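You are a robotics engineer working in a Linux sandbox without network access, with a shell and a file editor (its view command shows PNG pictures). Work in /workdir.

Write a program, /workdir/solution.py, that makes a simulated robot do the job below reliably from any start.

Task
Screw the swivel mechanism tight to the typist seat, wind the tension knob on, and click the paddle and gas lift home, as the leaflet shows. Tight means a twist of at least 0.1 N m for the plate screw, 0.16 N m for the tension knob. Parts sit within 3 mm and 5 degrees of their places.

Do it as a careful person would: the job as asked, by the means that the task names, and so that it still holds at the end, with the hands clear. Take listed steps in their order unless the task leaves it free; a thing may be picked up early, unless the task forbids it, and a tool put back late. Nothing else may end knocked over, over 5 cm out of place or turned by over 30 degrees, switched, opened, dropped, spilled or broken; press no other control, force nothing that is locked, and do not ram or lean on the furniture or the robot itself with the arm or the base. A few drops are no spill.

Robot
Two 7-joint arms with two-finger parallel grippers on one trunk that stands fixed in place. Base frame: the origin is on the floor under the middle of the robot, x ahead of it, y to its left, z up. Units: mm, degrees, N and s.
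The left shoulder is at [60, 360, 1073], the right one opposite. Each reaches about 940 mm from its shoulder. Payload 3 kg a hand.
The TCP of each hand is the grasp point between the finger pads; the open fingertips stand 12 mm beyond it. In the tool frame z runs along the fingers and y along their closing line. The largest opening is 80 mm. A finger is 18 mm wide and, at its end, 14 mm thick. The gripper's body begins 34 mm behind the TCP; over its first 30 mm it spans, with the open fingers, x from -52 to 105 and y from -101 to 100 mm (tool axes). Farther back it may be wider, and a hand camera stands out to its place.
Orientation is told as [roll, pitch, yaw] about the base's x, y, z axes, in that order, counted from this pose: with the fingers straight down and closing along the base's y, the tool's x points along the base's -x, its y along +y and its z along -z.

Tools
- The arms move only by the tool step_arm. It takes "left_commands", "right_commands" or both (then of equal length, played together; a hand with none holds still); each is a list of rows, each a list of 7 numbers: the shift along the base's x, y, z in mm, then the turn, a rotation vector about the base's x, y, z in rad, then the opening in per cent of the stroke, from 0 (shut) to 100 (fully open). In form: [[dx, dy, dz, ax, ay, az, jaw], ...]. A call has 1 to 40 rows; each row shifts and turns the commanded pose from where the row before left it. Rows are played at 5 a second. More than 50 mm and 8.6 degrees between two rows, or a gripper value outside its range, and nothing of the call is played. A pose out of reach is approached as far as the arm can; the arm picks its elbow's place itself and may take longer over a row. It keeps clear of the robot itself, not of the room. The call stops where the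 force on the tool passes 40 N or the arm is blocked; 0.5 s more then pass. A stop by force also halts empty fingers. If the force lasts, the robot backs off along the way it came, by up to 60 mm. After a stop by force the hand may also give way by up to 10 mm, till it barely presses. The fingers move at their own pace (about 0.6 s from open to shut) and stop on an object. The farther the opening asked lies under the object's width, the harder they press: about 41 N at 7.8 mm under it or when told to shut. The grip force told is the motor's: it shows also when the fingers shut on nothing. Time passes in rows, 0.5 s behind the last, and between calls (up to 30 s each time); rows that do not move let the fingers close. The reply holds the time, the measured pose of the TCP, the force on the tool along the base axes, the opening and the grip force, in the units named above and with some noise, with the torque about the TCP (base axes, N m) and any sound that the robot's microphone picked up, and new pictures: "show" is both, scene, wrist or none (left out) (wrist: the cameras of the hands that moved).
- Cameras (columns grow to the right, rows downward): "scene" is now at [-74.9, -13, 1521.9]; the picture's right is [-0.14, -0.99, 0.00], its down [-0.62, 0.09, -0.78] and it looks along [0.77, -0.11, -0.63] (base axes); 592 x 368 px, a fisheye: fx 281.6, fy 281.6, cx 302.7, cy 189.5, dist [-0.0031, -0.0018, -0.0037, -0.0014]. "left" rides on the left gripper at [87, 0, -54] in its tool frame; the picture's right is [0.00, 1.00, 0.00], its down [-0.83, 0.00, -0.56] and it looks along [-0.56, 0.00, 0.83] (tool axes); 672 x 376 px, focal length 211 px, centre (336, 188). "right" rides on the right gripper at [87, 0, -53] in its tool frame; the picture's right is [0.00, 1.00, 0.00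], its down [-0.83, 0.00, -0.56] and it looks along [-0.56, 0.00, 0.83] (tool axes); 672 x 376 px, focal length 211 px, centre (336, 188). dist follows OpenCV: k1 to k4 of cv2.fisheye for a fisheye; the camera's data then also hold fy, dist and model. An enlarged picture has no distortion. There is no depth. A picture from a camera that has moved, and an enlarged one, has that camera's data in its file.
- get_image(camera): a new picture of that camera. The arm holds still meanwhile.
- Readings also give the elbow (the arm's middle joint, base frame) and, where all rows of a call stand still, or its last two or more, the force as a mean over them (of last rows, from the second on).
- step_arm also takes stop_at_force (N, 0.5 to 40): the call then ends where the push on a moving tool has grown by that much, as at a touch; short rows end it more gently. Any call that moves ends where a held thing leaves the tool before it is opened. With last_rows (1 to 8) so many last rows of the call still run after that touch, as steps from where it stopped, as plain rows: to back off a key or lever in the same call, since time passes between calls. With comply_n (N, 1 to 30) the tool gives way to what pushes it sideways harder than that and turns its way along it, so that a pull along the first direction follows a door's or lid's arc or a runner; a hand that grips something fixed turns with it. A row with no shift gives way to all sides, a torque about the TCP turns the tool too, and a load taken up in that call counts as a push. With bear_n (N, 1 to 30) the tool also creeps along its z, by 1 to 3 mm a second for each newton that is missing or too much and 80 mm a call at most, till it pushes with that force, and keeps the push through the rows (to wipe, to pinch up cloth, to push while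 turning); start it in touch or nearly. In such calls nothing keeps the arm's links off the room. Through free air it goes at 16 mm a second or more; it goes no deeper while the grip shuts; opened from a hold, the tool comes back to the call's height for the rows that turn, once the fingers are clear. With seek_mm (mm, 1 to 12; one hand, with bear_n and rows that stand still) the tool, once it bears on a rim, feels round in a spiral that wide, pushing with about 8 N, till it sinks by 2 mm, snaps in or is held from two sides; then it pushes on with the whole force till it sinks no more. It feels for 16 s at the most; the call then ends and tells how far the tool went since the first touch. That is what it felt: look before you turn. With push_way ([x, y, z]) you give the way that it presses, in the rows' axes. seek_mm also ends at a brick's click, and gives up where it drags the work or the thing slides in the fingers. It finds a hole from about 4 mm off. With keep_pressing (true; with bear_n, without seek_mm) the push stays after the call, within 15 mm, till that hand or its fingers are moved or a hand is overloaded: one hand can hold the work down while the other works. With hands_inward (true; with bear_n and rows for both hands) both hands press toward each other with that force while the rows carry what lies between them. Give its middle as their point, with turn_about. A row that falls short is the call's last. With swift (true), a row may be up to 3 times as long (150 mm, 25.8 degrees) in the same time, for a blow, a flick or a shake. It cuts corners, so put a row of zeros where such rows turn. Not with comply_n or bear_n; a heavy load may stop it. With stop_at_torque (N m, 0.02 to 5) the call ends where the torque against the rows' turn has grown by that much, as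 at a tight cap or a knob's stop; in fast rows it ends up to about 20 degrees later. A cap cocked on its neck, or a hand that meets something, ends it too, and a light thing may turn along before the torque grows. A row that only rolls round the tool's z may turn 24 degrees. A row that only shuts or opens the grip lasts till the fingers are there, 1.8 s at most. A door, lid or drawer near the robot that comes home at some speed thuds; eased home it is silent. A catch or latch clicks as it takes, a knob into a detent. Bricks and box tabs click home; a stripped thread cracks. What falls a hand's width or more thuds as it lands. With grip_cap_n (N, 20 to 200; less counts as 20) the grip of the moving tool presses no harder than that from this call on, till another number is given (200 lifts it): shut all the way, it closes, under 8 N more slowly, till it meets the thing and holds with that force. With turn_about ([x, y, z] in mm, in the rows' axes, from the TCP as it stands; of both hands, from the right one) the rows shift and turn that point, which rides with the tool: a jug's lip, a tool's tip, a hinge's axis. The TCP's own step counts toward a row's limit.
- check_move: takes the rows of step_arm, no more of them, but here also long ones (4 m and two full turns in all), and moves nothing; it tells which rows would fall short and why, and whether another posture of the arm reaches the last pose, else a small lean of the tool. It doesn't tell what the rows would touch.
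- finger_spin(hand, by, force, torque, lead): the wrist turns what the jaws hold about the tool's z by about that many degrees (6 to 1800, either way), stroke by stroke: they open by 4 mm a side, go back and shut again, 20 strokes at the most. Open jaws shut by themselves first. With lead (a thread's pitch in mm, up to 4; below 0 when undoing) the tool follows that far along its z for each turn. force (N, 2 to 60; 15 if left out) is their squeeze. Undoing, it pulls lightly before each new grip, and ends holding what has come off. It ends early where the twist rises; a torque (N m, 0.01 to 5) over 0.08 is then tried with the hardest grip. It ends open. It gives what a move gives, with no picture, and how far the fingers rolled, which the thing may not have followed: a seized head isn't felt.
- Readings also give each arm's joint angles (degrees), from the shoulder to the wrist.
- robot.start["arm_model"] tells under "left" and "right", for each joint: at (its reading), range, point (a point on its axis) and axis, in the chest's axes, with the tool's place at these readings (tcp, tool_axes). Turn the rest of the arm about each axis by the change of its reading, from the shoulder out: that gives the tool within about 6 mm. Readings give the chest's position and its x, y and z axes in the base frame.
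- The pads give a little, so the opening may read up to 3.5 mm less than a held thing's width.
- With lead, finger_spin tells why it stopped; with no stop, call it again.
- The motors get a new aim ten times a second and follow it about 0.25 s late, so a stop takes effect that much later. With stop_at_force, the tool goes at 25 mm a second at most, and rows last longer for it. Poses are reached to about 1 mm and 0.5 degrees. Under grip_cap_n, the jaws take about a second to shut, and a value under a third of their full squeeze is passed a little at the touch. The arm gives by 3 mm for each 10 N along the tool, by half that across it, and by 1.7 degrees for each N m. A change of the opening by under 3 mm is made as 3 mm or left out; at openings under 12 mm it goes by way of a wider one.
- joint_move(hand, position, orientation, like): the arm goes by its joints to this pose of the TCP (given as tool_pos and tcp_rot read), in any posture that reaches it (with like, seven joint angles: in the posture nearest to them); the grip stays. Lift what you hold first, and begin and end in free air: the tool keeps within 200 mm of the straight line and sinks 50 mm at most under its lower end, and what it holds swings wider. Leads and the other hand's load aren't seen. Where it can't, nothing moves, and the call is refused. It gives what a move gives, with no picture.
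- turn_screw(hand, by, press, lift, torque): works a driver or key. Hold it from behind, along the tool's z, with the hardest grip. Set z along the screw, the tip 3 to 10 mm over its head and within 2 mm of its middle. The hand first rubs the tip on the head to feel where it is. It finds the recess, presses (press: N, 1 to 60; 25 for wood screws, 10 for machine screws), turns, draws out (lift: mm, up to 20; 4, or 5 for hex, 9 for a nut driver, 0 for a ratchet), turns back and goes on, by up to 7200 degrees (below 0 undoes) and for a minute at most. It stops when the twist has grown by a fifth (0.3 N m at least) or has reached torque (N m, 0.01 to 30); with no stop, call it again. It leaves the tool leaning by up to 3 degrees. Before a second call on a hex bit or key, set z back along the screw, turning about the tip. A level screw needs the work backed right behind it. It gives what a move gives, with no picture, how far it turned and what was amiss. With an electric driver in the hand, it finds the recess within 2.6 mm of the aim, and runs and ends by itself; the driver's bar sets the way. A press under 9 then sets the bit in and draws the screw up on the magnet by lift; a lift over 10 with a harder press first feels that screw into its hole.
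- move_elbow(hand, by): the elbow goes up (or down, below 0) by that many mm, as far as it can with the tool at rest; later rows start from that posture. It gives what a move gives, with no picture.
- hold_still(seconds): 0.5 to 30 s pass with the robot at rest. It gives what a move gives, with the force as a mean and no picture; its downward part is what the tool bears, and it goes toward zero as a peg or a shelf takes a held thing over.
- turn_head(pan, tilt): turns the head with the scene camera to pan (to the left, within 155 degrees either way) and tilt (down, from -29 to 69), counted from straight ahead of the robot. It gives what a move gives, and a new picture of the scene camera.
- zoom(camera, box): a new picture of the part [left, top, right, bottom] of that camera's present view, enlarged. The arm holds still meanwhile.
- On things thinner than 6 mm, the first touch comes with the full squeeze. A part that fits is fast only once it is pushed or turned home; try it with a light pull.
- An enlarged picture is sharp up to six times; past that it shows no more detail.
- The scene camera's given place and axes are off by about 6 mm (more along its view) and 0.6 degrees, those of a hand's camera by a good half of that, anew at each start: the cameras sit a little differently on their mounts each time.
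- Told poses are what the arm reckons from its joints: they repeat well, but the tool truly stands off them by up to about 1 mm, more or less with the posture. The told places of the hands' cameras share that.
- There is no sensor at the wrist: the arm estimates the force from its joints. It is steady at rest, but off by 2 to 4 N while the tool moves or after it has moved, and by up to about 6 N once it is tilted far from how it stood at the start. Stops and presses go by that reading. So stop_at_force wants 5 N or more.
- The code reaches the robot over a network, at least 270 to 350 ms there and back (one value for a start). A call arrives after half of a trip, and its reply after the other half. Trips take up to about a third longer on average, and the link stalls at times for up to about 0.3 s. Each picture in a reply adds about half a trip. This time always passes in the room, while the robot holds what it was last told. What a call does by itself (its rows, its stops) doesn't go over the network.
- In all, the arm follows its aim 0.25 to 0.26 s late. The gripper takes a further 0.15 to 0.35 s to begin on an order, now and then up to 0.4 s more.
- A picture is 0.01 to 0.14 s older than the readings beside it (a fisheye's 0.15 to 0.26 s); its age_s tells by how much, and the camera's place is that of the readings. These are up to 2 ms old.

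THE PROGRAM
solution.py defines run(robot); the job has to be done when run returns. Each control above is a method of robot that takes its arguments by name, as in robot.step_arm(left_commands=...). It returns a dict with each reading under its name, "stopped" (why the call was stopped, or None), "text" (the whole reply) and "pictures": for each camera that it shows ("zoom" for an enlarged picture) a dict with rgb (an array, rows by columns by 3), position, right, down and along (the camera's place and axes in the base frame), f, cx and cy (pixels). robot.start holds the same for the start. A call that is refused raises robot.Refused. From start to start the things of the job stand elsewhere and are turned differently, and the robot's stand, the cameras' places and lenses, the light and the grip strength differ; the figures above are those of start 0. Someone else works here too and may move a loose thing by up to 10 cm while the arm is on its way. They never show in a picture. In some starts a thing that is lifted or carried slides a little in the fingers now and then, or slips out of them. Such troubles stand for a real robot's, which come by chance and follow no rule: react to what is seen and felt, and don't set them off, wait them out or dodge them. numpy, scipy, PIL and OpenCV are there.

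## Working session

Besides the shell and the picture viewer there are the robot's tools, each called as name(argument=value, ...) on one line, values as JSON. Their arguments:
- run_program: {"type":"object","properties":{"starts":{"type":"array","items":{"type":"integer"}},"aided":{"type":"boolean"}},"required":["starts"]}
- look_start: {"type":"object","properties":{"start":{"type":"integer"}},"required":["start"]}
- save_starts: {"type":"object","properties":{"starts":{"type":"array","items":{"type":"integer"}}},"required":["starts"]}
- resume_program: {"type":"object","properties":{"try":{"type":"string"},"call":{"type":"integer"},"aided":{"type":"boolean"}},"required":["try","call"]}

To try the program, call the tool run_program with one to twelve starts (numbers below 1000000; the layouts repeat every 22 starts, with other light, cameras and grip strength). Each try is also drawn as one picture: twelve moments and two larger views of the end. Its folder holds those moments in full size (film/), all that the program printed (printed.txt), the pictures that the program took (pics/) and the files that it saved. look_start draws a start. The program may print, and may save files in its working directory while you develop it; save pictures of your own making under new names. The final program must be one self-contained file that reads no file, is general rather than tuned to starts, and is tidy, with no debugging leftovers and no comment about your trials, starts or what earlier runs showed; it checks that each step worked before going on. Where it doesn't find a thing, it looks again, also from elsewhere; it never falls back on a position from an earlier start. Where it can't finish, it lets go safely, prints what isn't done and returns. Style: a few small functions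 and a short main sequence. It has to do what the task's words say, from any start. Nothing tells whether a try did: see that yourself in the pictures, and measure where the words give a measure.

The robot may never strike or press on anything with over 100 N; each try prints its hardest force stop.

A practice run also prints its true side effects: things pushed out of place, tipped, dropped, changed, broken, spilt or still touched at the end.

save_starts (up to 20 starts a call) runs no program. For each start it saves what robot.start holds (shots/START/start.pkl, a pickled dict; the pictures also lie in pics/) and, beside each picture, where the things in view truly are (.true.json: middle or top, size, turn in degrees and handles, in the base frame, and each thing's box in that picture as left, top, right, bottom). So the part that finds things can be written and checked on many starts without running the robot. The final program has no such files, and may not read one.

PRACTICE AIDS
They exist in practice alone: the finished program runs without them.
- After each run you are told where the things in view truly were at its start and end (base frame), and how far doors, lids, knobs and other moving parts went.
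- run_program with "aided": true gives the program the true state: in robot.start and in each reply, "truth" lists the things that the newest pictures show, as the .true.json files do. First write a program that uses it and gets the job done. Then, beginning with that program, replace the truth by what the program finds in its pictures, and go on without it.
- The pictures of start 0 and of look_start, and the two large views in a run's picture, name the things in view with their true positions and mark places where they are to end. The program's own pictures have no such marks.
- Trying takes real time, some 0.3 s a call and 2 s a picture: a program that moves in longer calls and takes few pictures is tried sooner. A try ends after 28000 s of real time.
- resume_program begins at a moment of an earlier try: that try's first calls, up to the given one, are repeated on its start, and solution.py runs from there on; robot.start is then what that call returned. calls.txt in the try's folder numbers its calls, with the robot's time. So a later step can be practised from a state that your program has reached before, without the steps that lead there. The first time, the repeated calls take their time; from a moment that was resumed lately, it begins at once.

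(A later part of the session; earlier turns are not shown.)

```bash
cd /workdir && cat src/f_find.py src/g_handle.py
```

```text
# ---------------------------------------------------------------- finding things

def inserts_in(view, seat, window=5.0):
    """The seat's brass inserts that the view shows, by their number."""
    gold, found = view.gold(), {}
    for k, guess in enumerate(apply(seat, HOLES)):
        image, grid = view.plan(gold, guess, window + 13, 0.5)
        spots = round_spots(image, 0.5, (4.5, 7.5), (9, 12))[26:-26, 26:-26]
        centre = fit_circle(view, gold, grid[26:-26, 26:-26].reshape(-1, 3)[spots.argmax()], 8, 2)
        if centre is not None:
            found[k] = centre
    return found


def seat_in(view, near, half):
    """The seat's pose from the pattern of its inserts, or None."""
    image, grid = view.plan(view.warmth() + view.light() / 3, near, half, 1.5)
    spots = cv2.dilate(round_spots(image, 1.5, (0, 8), (11, 20)), np.ones((3, 3)))
    dark = blur(np.nan_to_num(view.plan(view.shade(), near, half, 1.5)[0], nan=-9), 12)
    pose, strength = match_pattern(spots * (dark > np.percentile(dark, 60)), grid, HOLES, np.arange(0, 360, 1.5))
    return pose if strength > 0.1 else None


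def driver_in(view, near, half):
    """Roughly the point of the bench under the red driver, whose top is its highest red in the view; or None."""
    _, labels, stats, _ = cv2.connectedComponentsWithStats(view.red())
    for k in 1 + np.argsort(-stats[1:, cv2.CC_STAT_AREA]):
        left, top, width, height, _ = stats[k]
        pixel = np.array([np.nonzero(labels[top:top + width // 2] == k)[1].mean(), top + width / 3])
        foot = view.cast(apply(view.pose, np.r_[(pixel - view.centre) / view.f, 1]), near[2] + 226) - [0, 0, 226]
        if height > 1.5 * width and (abs(foot - near)[:2] < half).all():
            return foot
    return None


def cross_in(view, z):
    """The middle of the white cross on the driver's red top, or None."""
    _, labels, stats, middles = cv2.connectedComponentsWithStats(1 - view.red(), connectivity=4)
    light, areas = view.light(), stats[:, cv2.CC_STAT_AREA] * ((view.pose[2, 3] - z) / view.f) ** 2
    for k in np.nonzero((areas > 15) & (areas < 150))[0]:
        if light[labels == k].mean() > np.median(light[labels == 0]) + 0.3:
            return view.cast(apply(view.pose, np.r_[(middles[k] + 0.5 - view.centre) / view.f, 1]), z)
    return None


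def overview(scene):
    """Find the seat and the driver's station with the head camera."""
    for pan, tilt in ((0, 42), (-12, 38), (12, 46), (-25, 42)):
        scene.robot.turn_head(pan=pan, tilt=tilt)
        view = View(scene.robot.zoom(camera='scene', box=[170, 70, 440, 290])['pictures']['zoom'])
        scene.seat = seat_in(view, np.array([740, 0, BENCH_HEIGHT + SEAT_HEIGHT]), (260, 400))
        foot = None if scene.seat is None else driver_in(view, at(scene.seat) - [0, 270, SEAT_HEIGHT], (250, 220))
        if foot is not None:
            scene.station = shift(*foot + [22, 0, 0])
            scene.driver.pose = scene.station @ DRIVER.rests[0]
            return
    raise Trouble('the seat and the driver were not found')


def fit_mount(arm, sights, seat, top=None):
    """Set the camera's error on its mount from sights of the inserts; gives the seat's pose."""
    def misses(x):
        holes, terms = apply(seat @ level(*x[6:]), HOLES), [[0.1 * x[2] if top is None else 3 * (seat[2, 3] + x[8] - top)]]
        for view, k, pixel in sights:
            view.pose = view.told @ nudge(x[:6])
            terms.append((view.project(holes[k]) - pixel) * length(holes[k] - at(view.pose)) / view.f)
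        return np.concatenate(terms)
    fit = least_squares(misses, np.zeros(10), loss='cauchy', f_scale=0.5)
    if np.median(abs(fit.fun)) > 0.4:
        raise Trouble('the views of the inserts do not agree')
    arm.mount = nudge(fit.x[:6])
    return seat @ level(*fit.x[6:])


def calibrate(scene, arm):
    """Learn how the hand's camera sits and how high the bench is, by looking at the seat and touching it."""
    outward, sights = arm.outward(at(scene.seat)), []
    for distance, spin in ((230, 0), (200, -130), (200, 130), (130, 130), (130, 0), (130, -130)):
        aimed = hand_at(at(scene.seat), outward + 180, 25) @ turn('z', 180 - 135 * arm.sign + spin)
        travel(scene, arm, arm.drawn_in(aimed @ shift(z=-distance)))
        view = arm.shoot(at(scene.seat), 120 if sights else 200)
        scene.seat = scene.seat if sights else seat_in(view, at(scene.seat), 220)
        if scene.seat is None:
            raise Trouble('the seat was lost')
        sights += [(view, k, view.project(centre)) for k, centre in inserts_in(view, scene.seat, 14).items()]
    if len(sights) < 14:
        raise Trouble('too few of the inserts were seen')
    scene.seat = fit_mount(arm, sights, scene.seat)
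    touch = hand_at(at(scene.seat) + [0, 0, FINGERTIP], outward + 180) @ shift(100)
    arm.opening = 20
    travel(scene, arm, shift(z=12) @ touch)
    if not arm.feel(shift(z=-12) @ touch):
        raise Trouble('the seat was not felt')
    top = arm.pose[2, 3] - FINGERTIP
    arm.move(shift(z=20) @ touch)
    scene.seat, arm.bench = fit_mount(arm, sights, scene.seat, top), top - SEAT_HEIGHT


def find_driver(scene):
    arm = scene.right
    for slant, side in ((0, 0), (20, 180), (20, 90)):
        top = cross_in(look(scene, arm, at(scene.driver.pose), 70, slant, side), arm.bench + DRIVER.rests[0][2, 3])
        if top is not None:
            scene.driver.pose = shift(*top)
            return
    raise Trouble('the driver was not found')


def extent(part):
    return length(np.vstack(part.pieces)).max()


def sure(scene, thing, point):
    """The score that a match needs; the dark parts show less of their outline on the dark seat."""
    return thing.part.sure * (0.6 if thing.part is not SCREW and scene.inside(point)[0] > 0 else 1)


def refined(view, part, pose):
    """The pose of a resting part, shifted and turned on its level till its outline fits the view."""
    def place(x):
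        return shift(*x[:2]) @ spun(pose, x[2])
    return fit_outline(view, part.pieces, place, [0.02] * 3, np.multiply((4, 2, 1), part.grain))


def possible(scene, view, thing, pose):
    """Whether the thing could be seen at the pose: it is not hidden there, nor is another of its kind known there."""
    twins = [other for other in scene.things() if other.part is thing.part and other is not thing]
    line = np.linspace(at(pose) + 4 * UP, at(view.pose), 40)
    return gap(scene.solids(thing), line).min() > 0 and max(scene.inside(at(pose))) > -3 \
        and all(length(at(pose) - at(twin.pose)) > 14 for twin in twins)


def matches(scene, arm, view, thing, near, reach):
    """Scores and poses, the best first, at which the thing may rest on the level of a point."""
    part, found = thing.part, []
    for rest in part.rests:
        round_one = rest[2, 2] ** 2 > 0.99 and part in (KNOB, LIFT)
        poses = [level(*near, yaw) @ rest for yaw in range(0, 360, 360 if round_one else 6)]
        found += [(score, pose) for score, pose in match_shape(view, part, poses, reach)[:12]
                  if abs(scene.floor(arm, at(pose))[2] - near[2]) < 9 and possible(scene, view, thing, pose)]
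    return sorted(found, key=lambda match: -match[0])


def inspect(scene, arm, thing, point, looks=1):
    """Look closely, past the other things, whether the thing rests at a point; note its pose if so."""
    near, reach, others = scene.floor(arm, point), 15 + extent(thing.part) / 4, scene.solids(thing)

    def hidden(angles):
        line = near + np.outer(np.arange(15, 200, 5), apply(turn('yz', *angles), UP))
        return angles[0] / 6 - min(gap(others, line).min(), 9)
    for angles in sorted([(0, 0), *product((17, 33), range(0, 360, 45))], key=hidden)[:looks]:
        view = look(scene, arm, near, reach + extent(thing.part), *angles)
        for score, pose in matches(scene, arm, view, thing, near, reach)[:1]:
            if score > sure(scene, thing, near):
                thing.pose = refined(view, thing.part, pose)
                return True
    return False


def tiles(scene, arm, near, radius, half, seat_too):
    """Points that cover the bench, and the seat's top if asked, outward from a point."""
    steps = np.arange(-5, 6) * 1.25 * half
    for x, y in sorted(product(steps, steps), key=lambda step: np.hypot(1.3 * step[0], step[1])):
        tile = near + [x, y, 0]
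        on_seat, on_bench = scene.inside(tile)
        if np.hypot(x, y) < radius and length(tile - arm.shoulder) < 1050:
            if on_seat < half / 2 and on_bench > -half / 2:
                yield np.array([*tile[:2], arm.bench])
            if on_seat > -half / 2 and seat_too:
                yield np.array([*tile[:2], arm.bench + SEAT_HEIGHT])


def search(scene, arm, things, near, radius, sides=((0, 0), (25, 180), (25, -90))):
    """Look for like things around a point, first from above and then at a slant; tells whether all were found."""
    part, missing = things[0].part, list(things)
    half, seat_too = min(250 * part.grain, 230), things[0].pose is not None
    for (slant, side), tile in product(sides, tiles(scene, arm, near, radius, half, seat_too)):
        view = look(scene, arm, tile, half, slant, side)
        for score, pose in matches(scene, arm, view, missing[0], tile, 1.3 * half)[:5]:
            if score > min(sure(scene, missing[0], tile) - 0.04, 0.64) and possible(scene, view, missing[0], pose) \
                    and inspect(scene, arm, missing[0], at(pose)):
                missing.pop(0)
                if not missing:
                    return True
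    return False


def find(scene, arm, thing):
    """Look at the thing where it was; if it is not there, search around, and at last all over the bench."""
    if thing.pose is not None:
        last = at(thing.pose)
        if inspect(scene, arm, thing, last, 2) or search(scene, arm, [thing], last, 300):
            return
    if not any(search(scene, each, [thing], apply(scene.station, [-100, 250 + 280 * each.sign, 0]), 450)
               for each in (arm, scene.other(arm))):
        raise Trouble(f'the {thing.part.name} was not found')


def find_seat(scene, arm):
    """Measure the pose of the seat: by the mechanism once that is on it, before that by its inserts."""
    if scene.mechanism.fitted:
        was = scene.mechanism.pose
        find(scene, arm, scene.mechanism)
        seen, scene.mechanism.pose = scene.mechanism.pose, was
        return scene.move_seat(seen @ inverse(was) @ scene.seat)
    for slant in (0, 15, 25):
        near = scene.floor(arm, at(scene.seat))
        view = look(scene, arm, near, 110 + 4 * slant, slant, yaw_of(arm.aim) + 120)
        rough = seat_in(view, near, 220)
        found = {} if rough is None else inserts_in(view, rough)
        if len(found) == len(HOLES):
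            return scene.move_seat(fit_level(HOLES, np.array(list(found.values()))))
    raise Trouble('the inserts of the seat were not seen')


def survey(scene):
    """Find all that the job needs."""
    for arm in scene.arms:
        arm.move(shift(z=max(arm.home[2, 3] - arm.aim[2, 3], 0)) @ arm.aim, arm.home)
    overview(scene)
    calibrate(scene, scene.left)
    for thing, ahead in ((scene.mechanism, -130), (scene.paddle, 50), (scene.knob, 50)):
        search(scene, scene.left, [thing], apply(scene.station, [ahead, 580, 0]), 450)
    calibrate(scene, scene.right)
    find_driver(scene)
    scene.station = scene.driver.pose @ inverse(DRIVER.rests[0])
    search(scene, scene.right, [scene.lift], apply(scene.station, [-170, -100, 0]), 300)
    search(scene, scene.right, scene.screws, apply(scene.station, [-225, 0, 0]), 450, [(0, 0)])
    for thing in (scene.mechanism, scene.knob, scene.paddle, scene.lift):
        if thing.pose is None:
            find(scene, scene.left, thing)


# ---------------------------------------------------------------- taking things up and putting them down

# pose: the tool in the part's frame; opening: before the fingers shut; widths: the least and most they then read
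Grip = namedtuple('Grip', 'pose opening widths cost')
LEANS = (0, 15, -15, 25, -25, 35, -35, 45, -45)


def low_grip(thing, point, floor, depth, yaw, lean):
    """The tool in the thing's frame, with the point so deep along the fingers and their ends just over the floor."""
    hand = hand_at((0, 0, 0), yaw, lean)
    x, y, _ = apply(thing.pose, point) - apply(hand, [depth * np.clip(lean / 35, -0.7, 0.7), 0, depth])
    return inverse(thing.pose) @ shift(x, y, floor + 0.3 - apply(hand, fingers(0))[:, 2].min()) @ hand


def grips_across(lift, places, width):
    """The ways to take the lying gas lift at places along its axis, where it has a width."""
    return [Grip(inverse(lift.pose) @ level(*apply(lift.pose, along * UP), bearing(lift.pose[:3, 2]) + flip)
                 @ turn('XY', 180 + roll, lean) @ shift(z=-rise), width + 14, (width - 5, width + 3),
                 abs(along) / 2 + abs(lean) / 5 + abs(roll) / 4 + rise / 2)
            for along, flip, lean, roll, rise in product(places, (0, 180), (0, 15, -15, 30, -30), range(-16, 17, 8), (0, 5))]


def grips_from_above(thing, floor):
    """The ways to take a resting thing; a screw may have to be taken askew, or from the plate."""
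    part, yaw = thing.part, yaw_of(thing.pose)
    if part is SCREW:
        rises = (0, PLATE + MARGIN) if floor > BENCH_HEIGHT + SEAT_HEIGHT / 2 else (0,)
        return [Grip(low_grip(thing, [0, 0, -min(abs(off), 50) / 12], floor + rise, 8.5, yaw + off + flip, lean),
                     22 + abs(off) / 12, (4, 20), abs(off) / 2 + abs(lean) / 8 + 3 * rise)
                for off, flip, lean, rise in product(range(-85, 91, 5), (0, 180), range(-45, 41, 5), rises)]
    if part is KNOB:
        return [Grip(low_grip(thing, [0, 0, 0], floor + 3, 0, side, lean), 58, (36, 44), abs(lean) / 2)
                for side, lean in product(range(0, 360, 20), LEANS)]
    if part is PADDLE:
        return [Grip(low_grip(thing, [0, 0, 0], floor + rise, 3, yaw + side, lean), 34, (15, 22), abs(lean) / 3 + rise)
                for (side, rise), lean in product(((90, 2), (270, 2), (0, 13), (180, 13)), LEANS)]
    if part is MECHANISM:
        return [Grip(hand_at(SOCKET - [0, 0, 12], side, lean), 60, (33, 39), abs(lean) / 2 - abs(side % 180 - 90) / 6)
                for side, lean in product(range(0, 360, 15), LEANS[:5])]
    if thing.pose[2, 2] > 0.9:
        return [Grip(hand_at((0, 0, 62 + abs(lean) / 10), side, lean), 72, (44, 52), abs(lean) / 2)
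                for side, lean in product(range(0, 360, 20), LEANS[:5])]
    if thing.pose[2, 2] < -0.9:
        return [Grip(hand_at((0, 0, 0), side, lean), 72, (46, 52), 0)
                for side, lean in product(range(0, 360, 20), (90, -90))]
    return grips_across(thing, (0, 12, -12, 24, -24), 50)


def ease(scene, arm, thing, pose, opening):
    """How well the hand can work at a pose: by the room around it and by the ranges of the arm."""
    around = scene.solids(thing, 'bench', *(['seat'] if scene.inside(at(pose))[0] > 0 else []))
    return -max(15 - room(around, arm, pose, opening), 0) ** 2 / 8 - max(abs(arm.split(pose)[1]) - 60, 0) / 20 \
        - max(arm.overreach(pose) + 30, 0) / 5


def choose(scene, arm, thing, grips, goals, *but):
    """The best grip, and the best goal for it, that leave the hand free at both ends; or None."""
    here, there = scene.solids(*but), scene.solids(thing)
    grips = sorted((grip._replace(cost=grip.cost + scene.whim()) for grip in grips), key=lambda grip: grip.cost)
    grips = islice((grip for grip in grips if free(here, arm, thing.pose @ grip.pose, grip.opening)), 40)
    for grip in sorted(grips, key=lambda grip: grip.cost - ease(scene, arm, thing, thing.pose @ grip.pose, grip.opening)):
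        fits = [(ease(scene, arm, thing, goal @ grip.pose, grip.opening) - cost, goal)
                for goal, cost in goals if free(there, arm, goal @ grip.pose, grip.opening)]
        for _, goal in sorted(fits, key=lambda fit: -fit[0])[:6]:
            if can_visit(scene, arm, thing.pose @ grip.pose, goal @ grip.pose):
                return grip, goal
    return None


def close_on(arm, thing, grip):
    """Come down on the thing from behind the grip, and grip it; for a screw the fingers feel for the floor."""
    hand = shift(z=3 * (thing.part is SCREW)) @ thing.pose @ grip.pose
    if arm.feel(hand, force=12, step=4):
        raise Trouble(f'the fingers met something beside the {thing.part.name}')
    if thing.part is SCREW:
        arm.feel(shift(z=-6) @ hand)
    if not grip.widths[0] < arm.grip(0) < grip.widths[1]:
        raise Trouble(f'the fingers missed the {thing.part.name}')
    arm.load, arm.held = thing, inverse(grip.pose)
    arm.move(shift(z=4) @ arm.aim, step=4)


def take(scene, arm, thing, grip):
    """Look at the thing once more from just behind the grip, or from above if it is hidden there; take it up."""
    part, was, arm.opening = thing.part, thing.pose, grip.opening
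    travel(scene, arm, backed(was @ grip.pose))
    view = arm.shoot(at(was), extent(part) + 10)
    seen = match_shape(view, part, [spun(was, yaw) for yaw in (0, -6, 6)], 8 * part.grain)
    if seen and seen[0][0] > 0.7 * sure(scene, thing, at(was)):
        thing.pose = refined(view, part, was if part is KNOB else seen[0][1])
    elif inspect(scene, arm, thing, at(was)) and apart(thing.pose, was, np.vstack(part.pieces)) < 6:
        travel(scene, arm, backed(thing.pose @ grip.pose))
    else:
        raise Trouble(f'the {part.name} is no longer where it was')
    close_on(arm, thing, grip)
    arm.move(backed(arm.aim), step=8)


def let_go(arm, opening):
    """Open the fingers and draw them back."""
    if arm.load:
        arm.load.pose, arm.load = arm.pose @ arm.held, None
    arm.grip(opening)
    arm.move(backed(arm.aim), step=10)


def sight(scene, arm, hand, mark, pose):
    """Come over a pose of the hand and look at a mark under it; gives where the mark is."""
    for rise in (40, 70, 25):
        travel(scene, arm, arm.drawn_in(shift(z=rise) @ hand))
        point = shape_in(arm.shoot(at(pose), extent(mark) + 12), mark, pose, 8)
        if point is not None:
            return point
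    raise Trouble(f'the place for the {arm.load.part.name} was not seen')


def mate(arm, hand, tip, least, most, widths):
    """Lower the load from the pose at which its tip meets a hole or a pin; if it lands on the rim, it feels around."""
    arm.settle(shift(z=7) @ hand, apply(arm.held, tip))
    arm.feel(shift(z=-most) @ hand)
    for width in widths:
        if hand[2, 3] - arm.pose[2, 3] < least:
            arm.bear(8, seek_mm=width)
            arm.ease()
    if hand[2, 3] - arm.pose[2, 3] < least:
        raise Trouble(f'the {arm.load.part.name} did not go into its place')


def put(scene, arm, goal):
    """Set the load down at a pose and let it go; gives the pose of the hand as it opened."""
    thing, hand = arm.load, goal @ inverse(arm.held)
    travel(scene, arm, shift(z=6) @ backed(hand))
    if not arm.feel(shift(z=8) @ hand, force=8, step=5):
        arm.settle(shift(z=5) @ hand)
        arm.feel(shift(z=0.8) @ hand, force=8, step=2)
    hand = arm.pose
    let_go(arm, arm.width + 14)
    thing.pose = goal
    return hand


def pick(scene, arm, thing, goals, grips=grips_from_above):
    """Take a resting thing up for one of the goals, each a pose with its cost; gives that goal, or None."""
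    choice = choose(scene, arm, thing, grips(thing, scene.floor(arm, at(thing.pose))[2]), goals)
    if choice is None:
        return None
    take(scene, arm, thing, choice[0])
    return choice[1]


def carry(scene, arm, thing, goals):
    """Move a resting thing to one of the goals; tells whether the hand found a way."""
    goal = pick(scene, arm, thing, goals)
    if goal is not None:
        put(scene, arm, goal)
    return goal is not None


def turns_at(pose):
    return [(spun(pose, yaw), 0) for yaw in range(0, 360, 15)]


def resting_places(scene, arm, thing, keep_off=()):
    """Poses at which the thing can rest with room around it, each with its cost; the nearest come first."""
    rest = shift(*-scene.floor(arm, at(thing.pose))) @ thing.pose
    cloud = np.vstack([piece.mean(0) + share * (piece[::3] - piece.mean(0))
                       for piece in thing.part.pieces for share in (1, 0.6, 0.2)])
    for step in sorted(product(range(-400, 401, 20), repeat=2), key=lambda step: np.hypot(*step)):
        spot = scene.floor(arm, at(thing.pose)[:2] + step)
        on_seat, on_bench = scene.inside(spot)
        if on_seat > extent(thing.part) + 15 or (on_seat < 0 and on_bench > np.clip(extent(thing.part), 35, 85)):
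            solids = scene.solids(thing, 'bench', *(['seat'] if on_seat > 0 else [])) + list(keep_off)
            poses = (level(*spot, yaw) @ rest for yaw in range(0, 360, 15 if thing.part is LIFT else 45))
            yield from ((pose, np.hypot(*step) / 20) for pose in poses if gap(solids, apply(pose, cloud)).min() > 10)


def drag_lift(scene, arm):
    """Draw the lying gas lift, by the end of its rod, to where the fingers get round its middle."""
    lift, solids = scene.lift, scene.solids(scene.lift)
    end, grips = shift(*apply(lift.pose, LIFT_TIP + 10 * UP)), grips_across(lift, (0, 12, -12), 50)[::3]
    skin, goals = lathe(*((25 if z > -45 else 14, z) for z in range(-116, 74, 9))), []
    for move in product(range(-60, 61, 20), range(-60, 61, 20), [0], range(-30, 31, 10)):
        poses = [end @ level(*share * np.array(move)) @ inverse(end) @ lift.pose for share in (0.3, 0.6, 1)]
        if min(scene.inside(point)[1] for point in apply(poses[-1], [-60 * UP, 60 * UP])) > 20 \
                and all(gap(solids, apply(pose, skin) + 7 * UP).min() > 1 for pose in poses):
            ways = sum(free(solids, arm, poses[-1] @ grip.pose, grip.opening) for grip in grips)
            goals += [(poses[-1], length(move) / 20 - min(ways, 20))] if ways else []
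    choice = choose(scene, arm, lift, grips_across(lift, (-95, -106), 27), goals)
    if choice is not None:
        grip, goal = choice
        arm.opening = grip.opening
        travel(scene, arm, backed(lift.pose @ grip.pose))
        close_on(arm, lift, grip)
        arm.move(shift(z=10) @ arm.aim, *(shift(z=rise) @ goal @ grip.pose for rise in (14, 3)), step=3)
        let_go(arm, grip.opening)


def fetch(scene, thing, goals, grips=grips_from_above):
    """Take a thing up for one of the goals; if no hand can, it is first put where one can. Gives arm and goal."""
    for _ in range(4):
        near = scene.nearer(at(thing.pose))
        find(scene, near, thing)
        for arm in (near, scene.other(near)):
            goal = pick(scene, arm, thing, goals, grips)
            if goal is not None:
                return arm, goal
        solids, plain = scene.solids(thing), sorted(grips(thing, scene.floor(near, at(thing.pose))[2]), key=lambda grip: grip.cost)
        useful = [(arm, grip) for arm, grip in product(scene.arms, plain[:20])
                  if any(free(solids, arm, goal @ grip.pose, grip.opening) for goal, _ in goals)]
        handy = (place for place in resting_places(scene, near, thing)
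                 if place[1] > 0 and any(free(solids, arm, place[0] @ grip.pose, grip.opening + 10) for arm, grip in useful))
        if not carry(scene, near, thing, list(islice(handy, 60))) and thing is scene.lift:
            drag_lift(scene, near)
    raise Trouble(f'no hand finds a way to bring the {thing.part.name} to its place')


def sink_lift(scene, mouth):
    """Stand the gas lift upright with its rod in the hole at a point."""
    arm, goal = fetch(scene, scene.lift, turns_at(shift(*mouth - LIFT_TIP - [0, 0, 30])))
    hand = shift(z=30) @ goal @ inverse(arm.held)
    travel(scene, arm, shift(z=25) @ hand)
    mate(arm, hand, LIFT_TIP, 9, 14, (8,))
    arm.bear(10, rows=15)
    arm.ease()
    let_go(arm, 72)


def set_aside(scene, thing, keep_off):
    """Move a thing that is in the way to the nearest free place."""
    arm = scene.nearer(at(thing.pose))
    find(scene, arm, thing)
    if not carry(scene, arm, thing, list(islice(resting_places(scene, arm, thing, keep_off), 80))):
        if thing is not scene.lift:
            raise Trouble(f'no free place for the {thing.part.name}')
        sink_lift(scene, apply(scene.station, LIFT_STAND))
```

```bash
cd /workdir && cat src/h_steps.py src/i_assemble.py
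```

```text
# ---------------------------------------------------------------- making ready

def level_grips(screw, floor):
    """The ways to take a lying screw by its head with the hand nearly in line with it."""
    return [Grip(low_grip(screw, [0, 0, 0], floor, 8.5, yaw_of(screw.pose) + 180, -lean), 22, (8, 12), -lean)
            for lean in (72, 66, 60)]


def lies_ready(scene, screw):
    """Whether the screw lies at the near edge of the seat, its head toward the robot."""
    seat, half = scene.squared_seat()
    pose = inverse(seat) @ screw.pose
    return abs(pose[0, 3] + half[0] - 30) < 12 and abs(pose[1, 3]) < 100 and abs(wrap(yaw_of(pose) - 180)) < 20


def edge_places(scene, screw):
    """The free places for a screw along the near edge of the seat, clear of where the lever will be."""
    seat, half = scene.squared_seat()
    taken = [at(other.pose) for other in scene.screws if other is not screw and other.pose is not None]
    taken += [apply(scene.seat, TAB * [1, 1, 0])]
    poses = [(seat @ level(30 - half[0], y, 0, 180) @ SCREW.rests[0], abs(y) / 20) for y in (-84, -42, 0, 42, 84)]
    return [(pose, cost) for pose, cost in poses if length(np.subtract(taken, at(pose))).min() > 32]


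def pinch(scene, pull):
    """Poses of both shut hands at the seat's sides from which they have room to pull it so far."""
    seat, half = scene.squared_seat()
    solids = scene.solids('seat')
    for ahead in (-60, -85, -30, 0, 30):
        hands = [[seat @ hand_at((ahead, arm.sign * (half[1] + 19), -10), yaw * arm.sign, lean)
                  for yaw, lean in ((-90, 0), (90, 0))] for arm in scene.arms]
        hands = [[pose for pose in poses if free(solids, arm, pose, 0) and all(
            arm.reaches(moved) and room(solids, arm, moved, 0) > MARGIN
            for share in np.linspace(0, 1.2, 8) for moved in [shift(*share * pull) @ pose])]
            for arm, poses in zip(scene.arms, hands)]
        if all(hands):
            return [poses[0] for poses in hands]
    return None


def move_both(scene, step, rows, **options):
    """Shift both hands by so many equal steps, the first for the left hand and the second for the right."""
    commands = {}
    for arm, each in zip(scene.arms, step):
        commands.update(arm.commands(shift(*each * k) @ arm.aim for k in range(1, rows + 1)))
    stopped = scene.left.call('step_arm', **commands, **options)['stopped']
    for arm in scene.arms:
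        arm.aim = arm.pose
    return stopped


def draw_seat(scene, hands, pull):
    """Press the seat between both hands and slide it."""
    for arm, pose in zip(scene.arms, hands):
        arm.opening = 0
        cross(scene, arm, pose)
    inward = np.array([[0, -1.0, 0], [0, 1.0, 0]]) @ scene.squared_seat()[0][:3, :3].T
    middle = (at(scene.left.pose) - at(scene.right.pose)) / 2
    press = dict(bear_n=25 if pull[0] else 8, hands_inward=True, turn_about=list(map(float, middle)))
    move_both(scene, 2 * inward, 5)
    move_both(scene, 0 * inward, 6, **press)
    rows = int(np.ceil(length(pull) / 5))
    stopped = move_both(scene, [pull / rows] * 2, rows, **press)
    move_both(scene, -3 * inward, 6)
    move_both(scene, [np.array([0, 0, 15.0])] * 2, 5)
    scene.move_seat(shift(*pull * (0.5 if stopped else 0.9)) @ scene.seat)


def slide_seat(scene, goal):
    """Slide the seat's middle to a place, along one axis at a time; parts that are in the way are set aside."""
    fixed = apply(scene.station, np.vstack([FIXTURES[name] for name in ('rack', 'strip', 'block')]))
    for _ in range(8):
        pull = np.r_[goal - at(scene.seat)[:2], 0]
        pull *= abs(pull) == abs(pull).max()
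        if length(pull) < 12:
            return
        seat, half = scene.squared_seat()
        body = box(*np.c_[-half - 6, half + 6], (-99, 0))
        swept = solid(seat, np.r_[body, box(*np.c_[-half, half], (0,)) + pull], 60)
        if scene.inside(goal)[1] < SAFE_ON_BENCH or gap([solid(shift(*pull) @ seat, body, 60)], fixed).min() < -14:
            break
        gaps = {thing: gap([swept], apply(thing.pose, np.vstack(thing.part.pieces))).min() for thing in scene.loose()}
        hands = pinch(scene, pull)
        if hands and min(gaps.values(), default=1) > 0:
            draw_seat(scene, hands, pull)
            find_seat(scene, scene.nearer(at(scene.seat)))
        elif gaps:
            set_aside(scene, min(gaps, key=gaps.get), [(swept[0], swept[1] + [20, 50, 0], 0)])
    raise Trouble('the seat could not be moved')


def make_room(scene, screw):
    """Move what keeps the hand from a screw: a loose part, or else the seat."""
    if scene.inside(at(screw.pose))[0] > 0:
        raise Trouble('a screw lies on the seat where no hand can take it')
    arm = scene.nearer(at(screw.pose))
    grips = grips_from_above(screw, scene.floor(arm, at(screw.pose))[2])
    for thing in scene.loose():
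        if gap(thing.solids(), at(screw.pose)) < 130 and choose(scene, arm, screw, grips, edge_places(scene, screw), thing):
            return set_aside(scene, thing, [solid(screw.pose, box(*[(-70, 70)] * 3))])
    seat, half = scene.squared_seat()
    spot = apply(inverse(seat), at(screw.pose))[:2]
    away = -np.sign(spot) * (abs(spot) - half == max(abs(spot) - half))
    slide_seat(scene, at(seat)[:2] + 30 * away)


def lay_ready(scene, screw, looker):
    """Bring a screw to the near edge of the seat; one that had to be taken or laid askew needs a second go."""
    find(scene, looker, screw)
    for _ in range(7):
        if lies_ready(scene, screw):
            return
        places = edge_places(scene, screw)
        askew = [(spun(pose, yaw), cost) for pose, cost in places for yaw in range(30, 360, 30)]
        arms = sorted(scene.arms, key=lambda arm: length(at(screw.pose) - arm.shoulder) + 100 * arm.sign)
        for goals, arm in product((places, askew), arms):
            if carry(scene, arm, screw, goals):
                find(scene, arm, screw)
                break
        else:
            make_room(scene, screw)
    raise Trouble('a screw could not be laid ready')


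def lay_screws(scene):
    find_seat(scene, scene.right)
    for screw in sorted(scene.screws, key=lambda screw: screw.pose is None):
        if screw.pose is None or not lies_ready(scene, screw):
            lay_ready(scene, screw, scene.right if screw.pose is None else scene.nearer(at(screw.pose)))


def bring_seat_near(scene):
    """Slide the seat to where the arms reach all of its holes."""
    find_seat(scene, scene.nearer(at(scene.seat)))
    (x, y), (rack_x, rack_y) = at(scene.seat)[:2], at(scene.station)[:2]
    slide_seat(scene, np.minimum((x, y), (max(655, rack_x - 174), max(70, rack_y + 245))))


# ---------------------------------------------------------------- the steps of the leaflet

def peer(scene, arm, k):
    """Look straight down at a hole of the plate.

    Gives whether a screw is in it, and where the hole and the insert's bore are seen (or None), on the seat's level.
    A screw's head stands for both.
    """
    foot = apply(scene.mechanism.pose, HOLES[k])
    view = look(scene, arm, foot + PLATE * UP, 14)

    def seen(shape, near, height, reach):
        point = shape_in(view, shape, shift(*near + height * UP), reach)
        return None if point is None else point - height * UP
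    head = seen(circle(5.25, 0.55), foot, PLATE + HEAD_OVER_PLATE + 2, 10)
    if head is not None:
        return True, head, head
    hole = seen(circle(4.2), foot, PLATE, 5)
    return False, hole, None if hole is None else seen(circle(2.8, 0.4), hole, -6, 3)


def misfit(scene, arm):
    """Measure plate and seat through the holes; gives how far a hole is from its insert at the worst."""
    _, holes, bores = zip(*(peer(scene, arm, k) for k in range(len(HOLES))))
    if any(hole is None for hole in holes):
        raise Trouble('a hole of the mechanism was not seen')
    plate = scene.mechanism.pose = fit_level(HOLES, np.array(holes))
    pairs = [each for each in zip(HOLES, holes, bores) if each[2] is not None]
    if len(pairs) < 3 or apart(plate, scene.seat, HOLES) > 4.5:
        return np.inf
    pattern, holes, bores = np.swapaxes(pairs, 0, 1)
    scene.seat = fit_level(pattern, bores) @ inverse(fit_level(pattern, holes)) @ plate
    return apart(plate, scene.seat, HOLES)


def align(scene, arm, hand):
    """Grip the mechanism again at a pose of the hand and edge it over, till its holes lie over the inserts."""
    find(scene, arm, scene.mechanism)
    for allowed in np.linspace(1.0, 1.5, 7):
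        if misfit(scene, arm) < allowed:
            scene.hold = inverse(scene.mechanism.pose) @ hand
            return
        arm.opening = 60
        travel(scene, arm, backed(hand))
        arm.move(shift(z=4) @ hand, step=8)
        arm.settle(hand)
        arm.grip(0)
        arm.settle(scene.seat @ inverse(scene.mechanism.pose) @ arm.pose)
        hand, scene.mechanism.pose = arm.pose, scene.seat
        let_go(arm, 60)
    raise Trouble('the holes of the mechanism did not come over the inserts')


def place_mechanism(scene):
    """Set the mechanism on the seat; after a try that failed it is first taken off again."""
    arm, mechanism = scene.left, scene.mechanism
    find(scene, arm, mechanism)
    if scene.inside(at(mechanism.pose))[0] > 0:
        set_aside(scene, mechanism, [solid(scene.seat, SEAT * [1, 1, -1] - [0, 0, 9])])
    find_seat(scene, arm)
    if pick(scene, arm, mechanism, [(scene.seat, 0)]) is None:
        raise Trouble('the hand finds no way to bring the mechanism to the seat')
    align(scene, arm, put(scene, arm, scene.seat))
    mechanism.fitted = True


def head_in(view, pose, known, stiffness):
    """The pose of an upright screw by the bright ring on its head; its place is best known along one way."""
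    top, eye = apply(pose, HEAD_TOP), at(view.pose)
    image, grid = view.plan(view.light(), top, 17, 0.2)
    spots = round_spots(image, 0.2, (3.4, 4.3), (4.7, 6)) * (abs(grid - top).max(2) < 11)
    if spots.max() < 0.25:
        raise Trouble('the head of a screw was not seen')
    ray = grid.reshape(-1, 3)[spots.argmax()] - eye
    start = eye + ray * ((top - eye) @ known) / (ray @ known)
    ways = np.c_[view.pose[:3, :2], ray / length(ray)]

    def place(x):
        return shift(*start - top + ways @ x[:3]) @ pose @ shift(*HEAD_TOP) @ turn('yx', *x[3:]) @ shift(*-HEAD_TOP)
    return fit_outline(view, [ring(HEAD_RING, HEAD_TOP[2])], place, [0, 0, stiffness, 0.01, 0.01], (0.8, 0.5, 0.4), True)


def fetch_screw(scene, screw, k):
    """Take a screw that lies ready by its head, in line with the fingers; gives the arm and the pose to bring it to."""
    hole = apply(scene.mechanism.pose, HOLES[k] + PLATE * UP)
    near = scene.nearer(hole)
    for arm in (near, scene.other(near)):
        lay_ready(scene, screw, arm)
        goal = pick(scene, arm, screw, turns_at(shift(*hole - SCREW_TIP - 4.5 * UP)), level_grips)
        if goal is not None:
            return arm, goal
    raise Trouble('no hand finds a way to bring a screw to its hole')


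def right_screw(scene, arm, screw, hole, head):
    """Close the fingers on a screw that leans in a hole, which sets it upright; gives the pose that it then has."""
    screw.pose, arm.opening = shift(*hole + 11 * UP), 2 * length((head - hole)[:2]) + 19
    for off, flip in product((0, 15, -15, 30, -30), (90, -90)):
        hand = hand_at(hole + (FINGERTIP + 9) * UP, bearing(head - hole) + off + flip)
        if free(scene.solids(screw), arm, hand):
            travel(scene, arm, backed(hand))
            close_on(arm, screw, Grip(inverse(screw.pose) @ hand, arm.opening, (4, 13), 0))
            return screw.pose
    raise Trouble('the hand finds no way to a screw that leans')


def insert_screw(scene, arm, goal, k, offset):
    """Guide the held screw through a hole of the plate into the bore, which lies by an offset from it."""
    hole = shift(*apply(scene.mechanism.pose, HOLES[k] + PLATE * UP))
    aim = sight(scene, arm, goal @ inverse(arm.held), circle(4.2), hole) + 0.6 * offset
    guess = arm.pose @ arm.held
    held = inverse(arm.pose) @ head_in(arm.shoot(at(guess), 14), guess, arm.pose[:3, 0], 0.1)
    if abs(held[1, 3]) > 2.5 or held[2, 2] > -0.97:
        raise Trouble('the screw sits askew in the fingers')
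    arm.held = held
    mate(arm, level(*aim - SCREW_TIP, yaw_of(goal)) @ inverse(held), SCREW_TIP, 5, 10, (2.5, 2))
    let_go(arm, 22)


def set_screw(scene, k):
    """See to it that a screw stands upright in a hole."""
    near = scene.nearer(apply(scene.seat, HOLES[k]))
    find_seat(scene, near)
    for _ in range(6):
        foot = apply(scene.mechanism.pose, HOLES[k])
        screw = min((each for each in scene.screws if not each.fitted), key=lambda each: length(at(each.pose) - foot))
        filled, hole, bore = peer(scene, near, k)
        if filled and length(hole - foot) < 3.5:
            screw.pose, screw.fitted = shift(*hole + (PLATE + HEAD_OVER_PLATE) * UP), True
            return
        if filled:
            insert_screw(scene, near, right_screw(scene, near, screw, foot + PLATE * UP, hole), k, np.zeros(3))
        elif hole is None:
            lay_ready(scene, screw, near)
        else:
            scene.move_seat(shift(*hole - foot) @ scene.seat)
            if bore is None or length(bore - hole) > 1.8:
                find_seat(scene, scene.left)
                align(scene, scene.left, scene.mechanism.pose @ scene.hold)
                find_seat(scene, near)
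                bore = hole
            insert_screw(scene, *fetch_screw(scene, screw, k), k, bore - hole)
    raise Trouble('the screw does not stand in its hole')


def set_screws(scene):
    for k in np.argsort(apply(scene.seat, HOLES)[:, 1]):
        if all(length(at(screw.pose) - apply(scene.seat, HOLES[k])) > 30 for screw in scene.screws if screw.fitted):
            set_screw(scene, k)


def take_driver(scene):
    """The driver is held leaning, so that the camera sees its bit past the way bar."""
    arm, driver = scene.right, scene.driver
    find_driver(scene)
    tips = [at(screw.pose) + 15 * UP for screw in scene.screws]
    poses = [driver.pose] + [level(*tip - DRIVER_TIP, arm.outward(tip)) for tip in tips]
    for lean in (17, 21, 25, 30):
        grip = Grip(hand_at((0, 0, -16), 180, lean), 64, (39, 45), 0)
        if all(arm.reaches(shift(z=rise) @ pose @ grip.pose) for pose in poses for rise in (0, 110)):
            arm.opening = grip.opening
            travel(scene, arm, shift(z=45) @ driver.pose @ grip.pose)
            close_on(arm, driver, grip)
            return arm.move(shift(z=90) @ arm.aim, step=10)
    raise Trouble('the driver cannot be brought to all of the screws')


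def find_bit(scene, arm):
    """Hold the driver over the plain wood of its rack and see where its bit ends; a slip turns it about the fingers."""
    travel(scene, arm, shift(0, 20, 95) @ scene.driver.pose @ inverse(arm.held))
    guess = arm.pose @ arm.held @ shift(*DRIVER_TIP)
    view = arm.shoot(at(guess), 30)
    tips = [at(pose) for score, pose in match_shape(view, BIT, [guess], 20) if score > BIT.sure]
    if not tips:
        raise Trouble('the bit of the driver was not seen')
    was, now = apply(inverse(arm.pose), [at(guess), min(tips, key=lambda tip: view.project(tip)[1])])
    arm.held = nudge(np.r_[0, 0, 0, np.degrees(np.cross(was, now)) / (was @ was)]) @ arm.held


def drive(scene, screw, forces=(9, 9, 12, 12, 15, 15, 18, 18)):
    """Press the driver on a screw, harder and harder, till its clutch clicks; note how far the screw has gone down."""
    arm = scene.right
    find_bit(scene, arm)

    def hand(top):
        return level(*top - DRIVER_TIP, arm.outward(top)) @ inverse(arm.held)
    travel(scene, arm, shift(z=28) @ hand(at(screw.pose)))
    seen = head_in(arm.shoot(at(screw.pose), 16), screw.pose, UP, 3)
    scene.move_seat(shift(*(apply(seen, HEAD_TOP) - at(screw.pose))[:2]) @ scene.seat)
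    on_top = hand(apply(screw.pose, HEAD_TOP))
    arm.settle(shift(z=8) @ on_top, apply(arm.held, DRIVER_TIP))
    arm.feel(shift(z=-9) @ on_top, force=5)
    scene.sounds.clear()
    for force in forces:
        if not scene.heard('click'):
            arm.bear(force, rows=10)
    arm.ease()
    seated = arm.bench + SEAT_HEIGHT + PLATE + HEAD_SEATED
    screw.pose[2, 3] = np.clip(apply(arm.pose @ arm.held, DRIVER_TIP)[2] - HEAD_TOP[2] + RECESS, seated, screw.pose[2, 3])
    screw.fast = scene.heard('click') and screw.pose[2, 3] < seated + 2.5
    arm.move(shift(z=25) @ on_top, step=6)


def return_driver(scene):
    arm, mouth = scene.right, apply(scene.station, RACK_HOLE)
    find_bit(scene, arm)
    hole = shape_in(arm.shoot(mouth, 20), circle(4.7), shift(*mouth), 12)
    if hole is None:
        raise Trouble('the hole in the rack was not seen')
    hand = shift(*hole - DRIVER_TIP) @ inverse(arm.held)
    mate(arm, hand, DRIVER_TIP, 45, 70, (3, 5))
    arm.load = None
    arm.grip(64)
    arm.move(shift(z=55) @ arm.aim, step=10)


def drive_screws(scene):
    if not all(screw.fast for screw in scene.screws):
        find_seat(scene, scene.right)
        take_driver(scene)
        for screw in scene.screws * 3:
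            if not screw.fast:
                drive(scene, screw)
        return_driver(scene)
    if not all(screw.fast for screw in scene.screws):
        raise Trouble('a screw did not go down tight')
```

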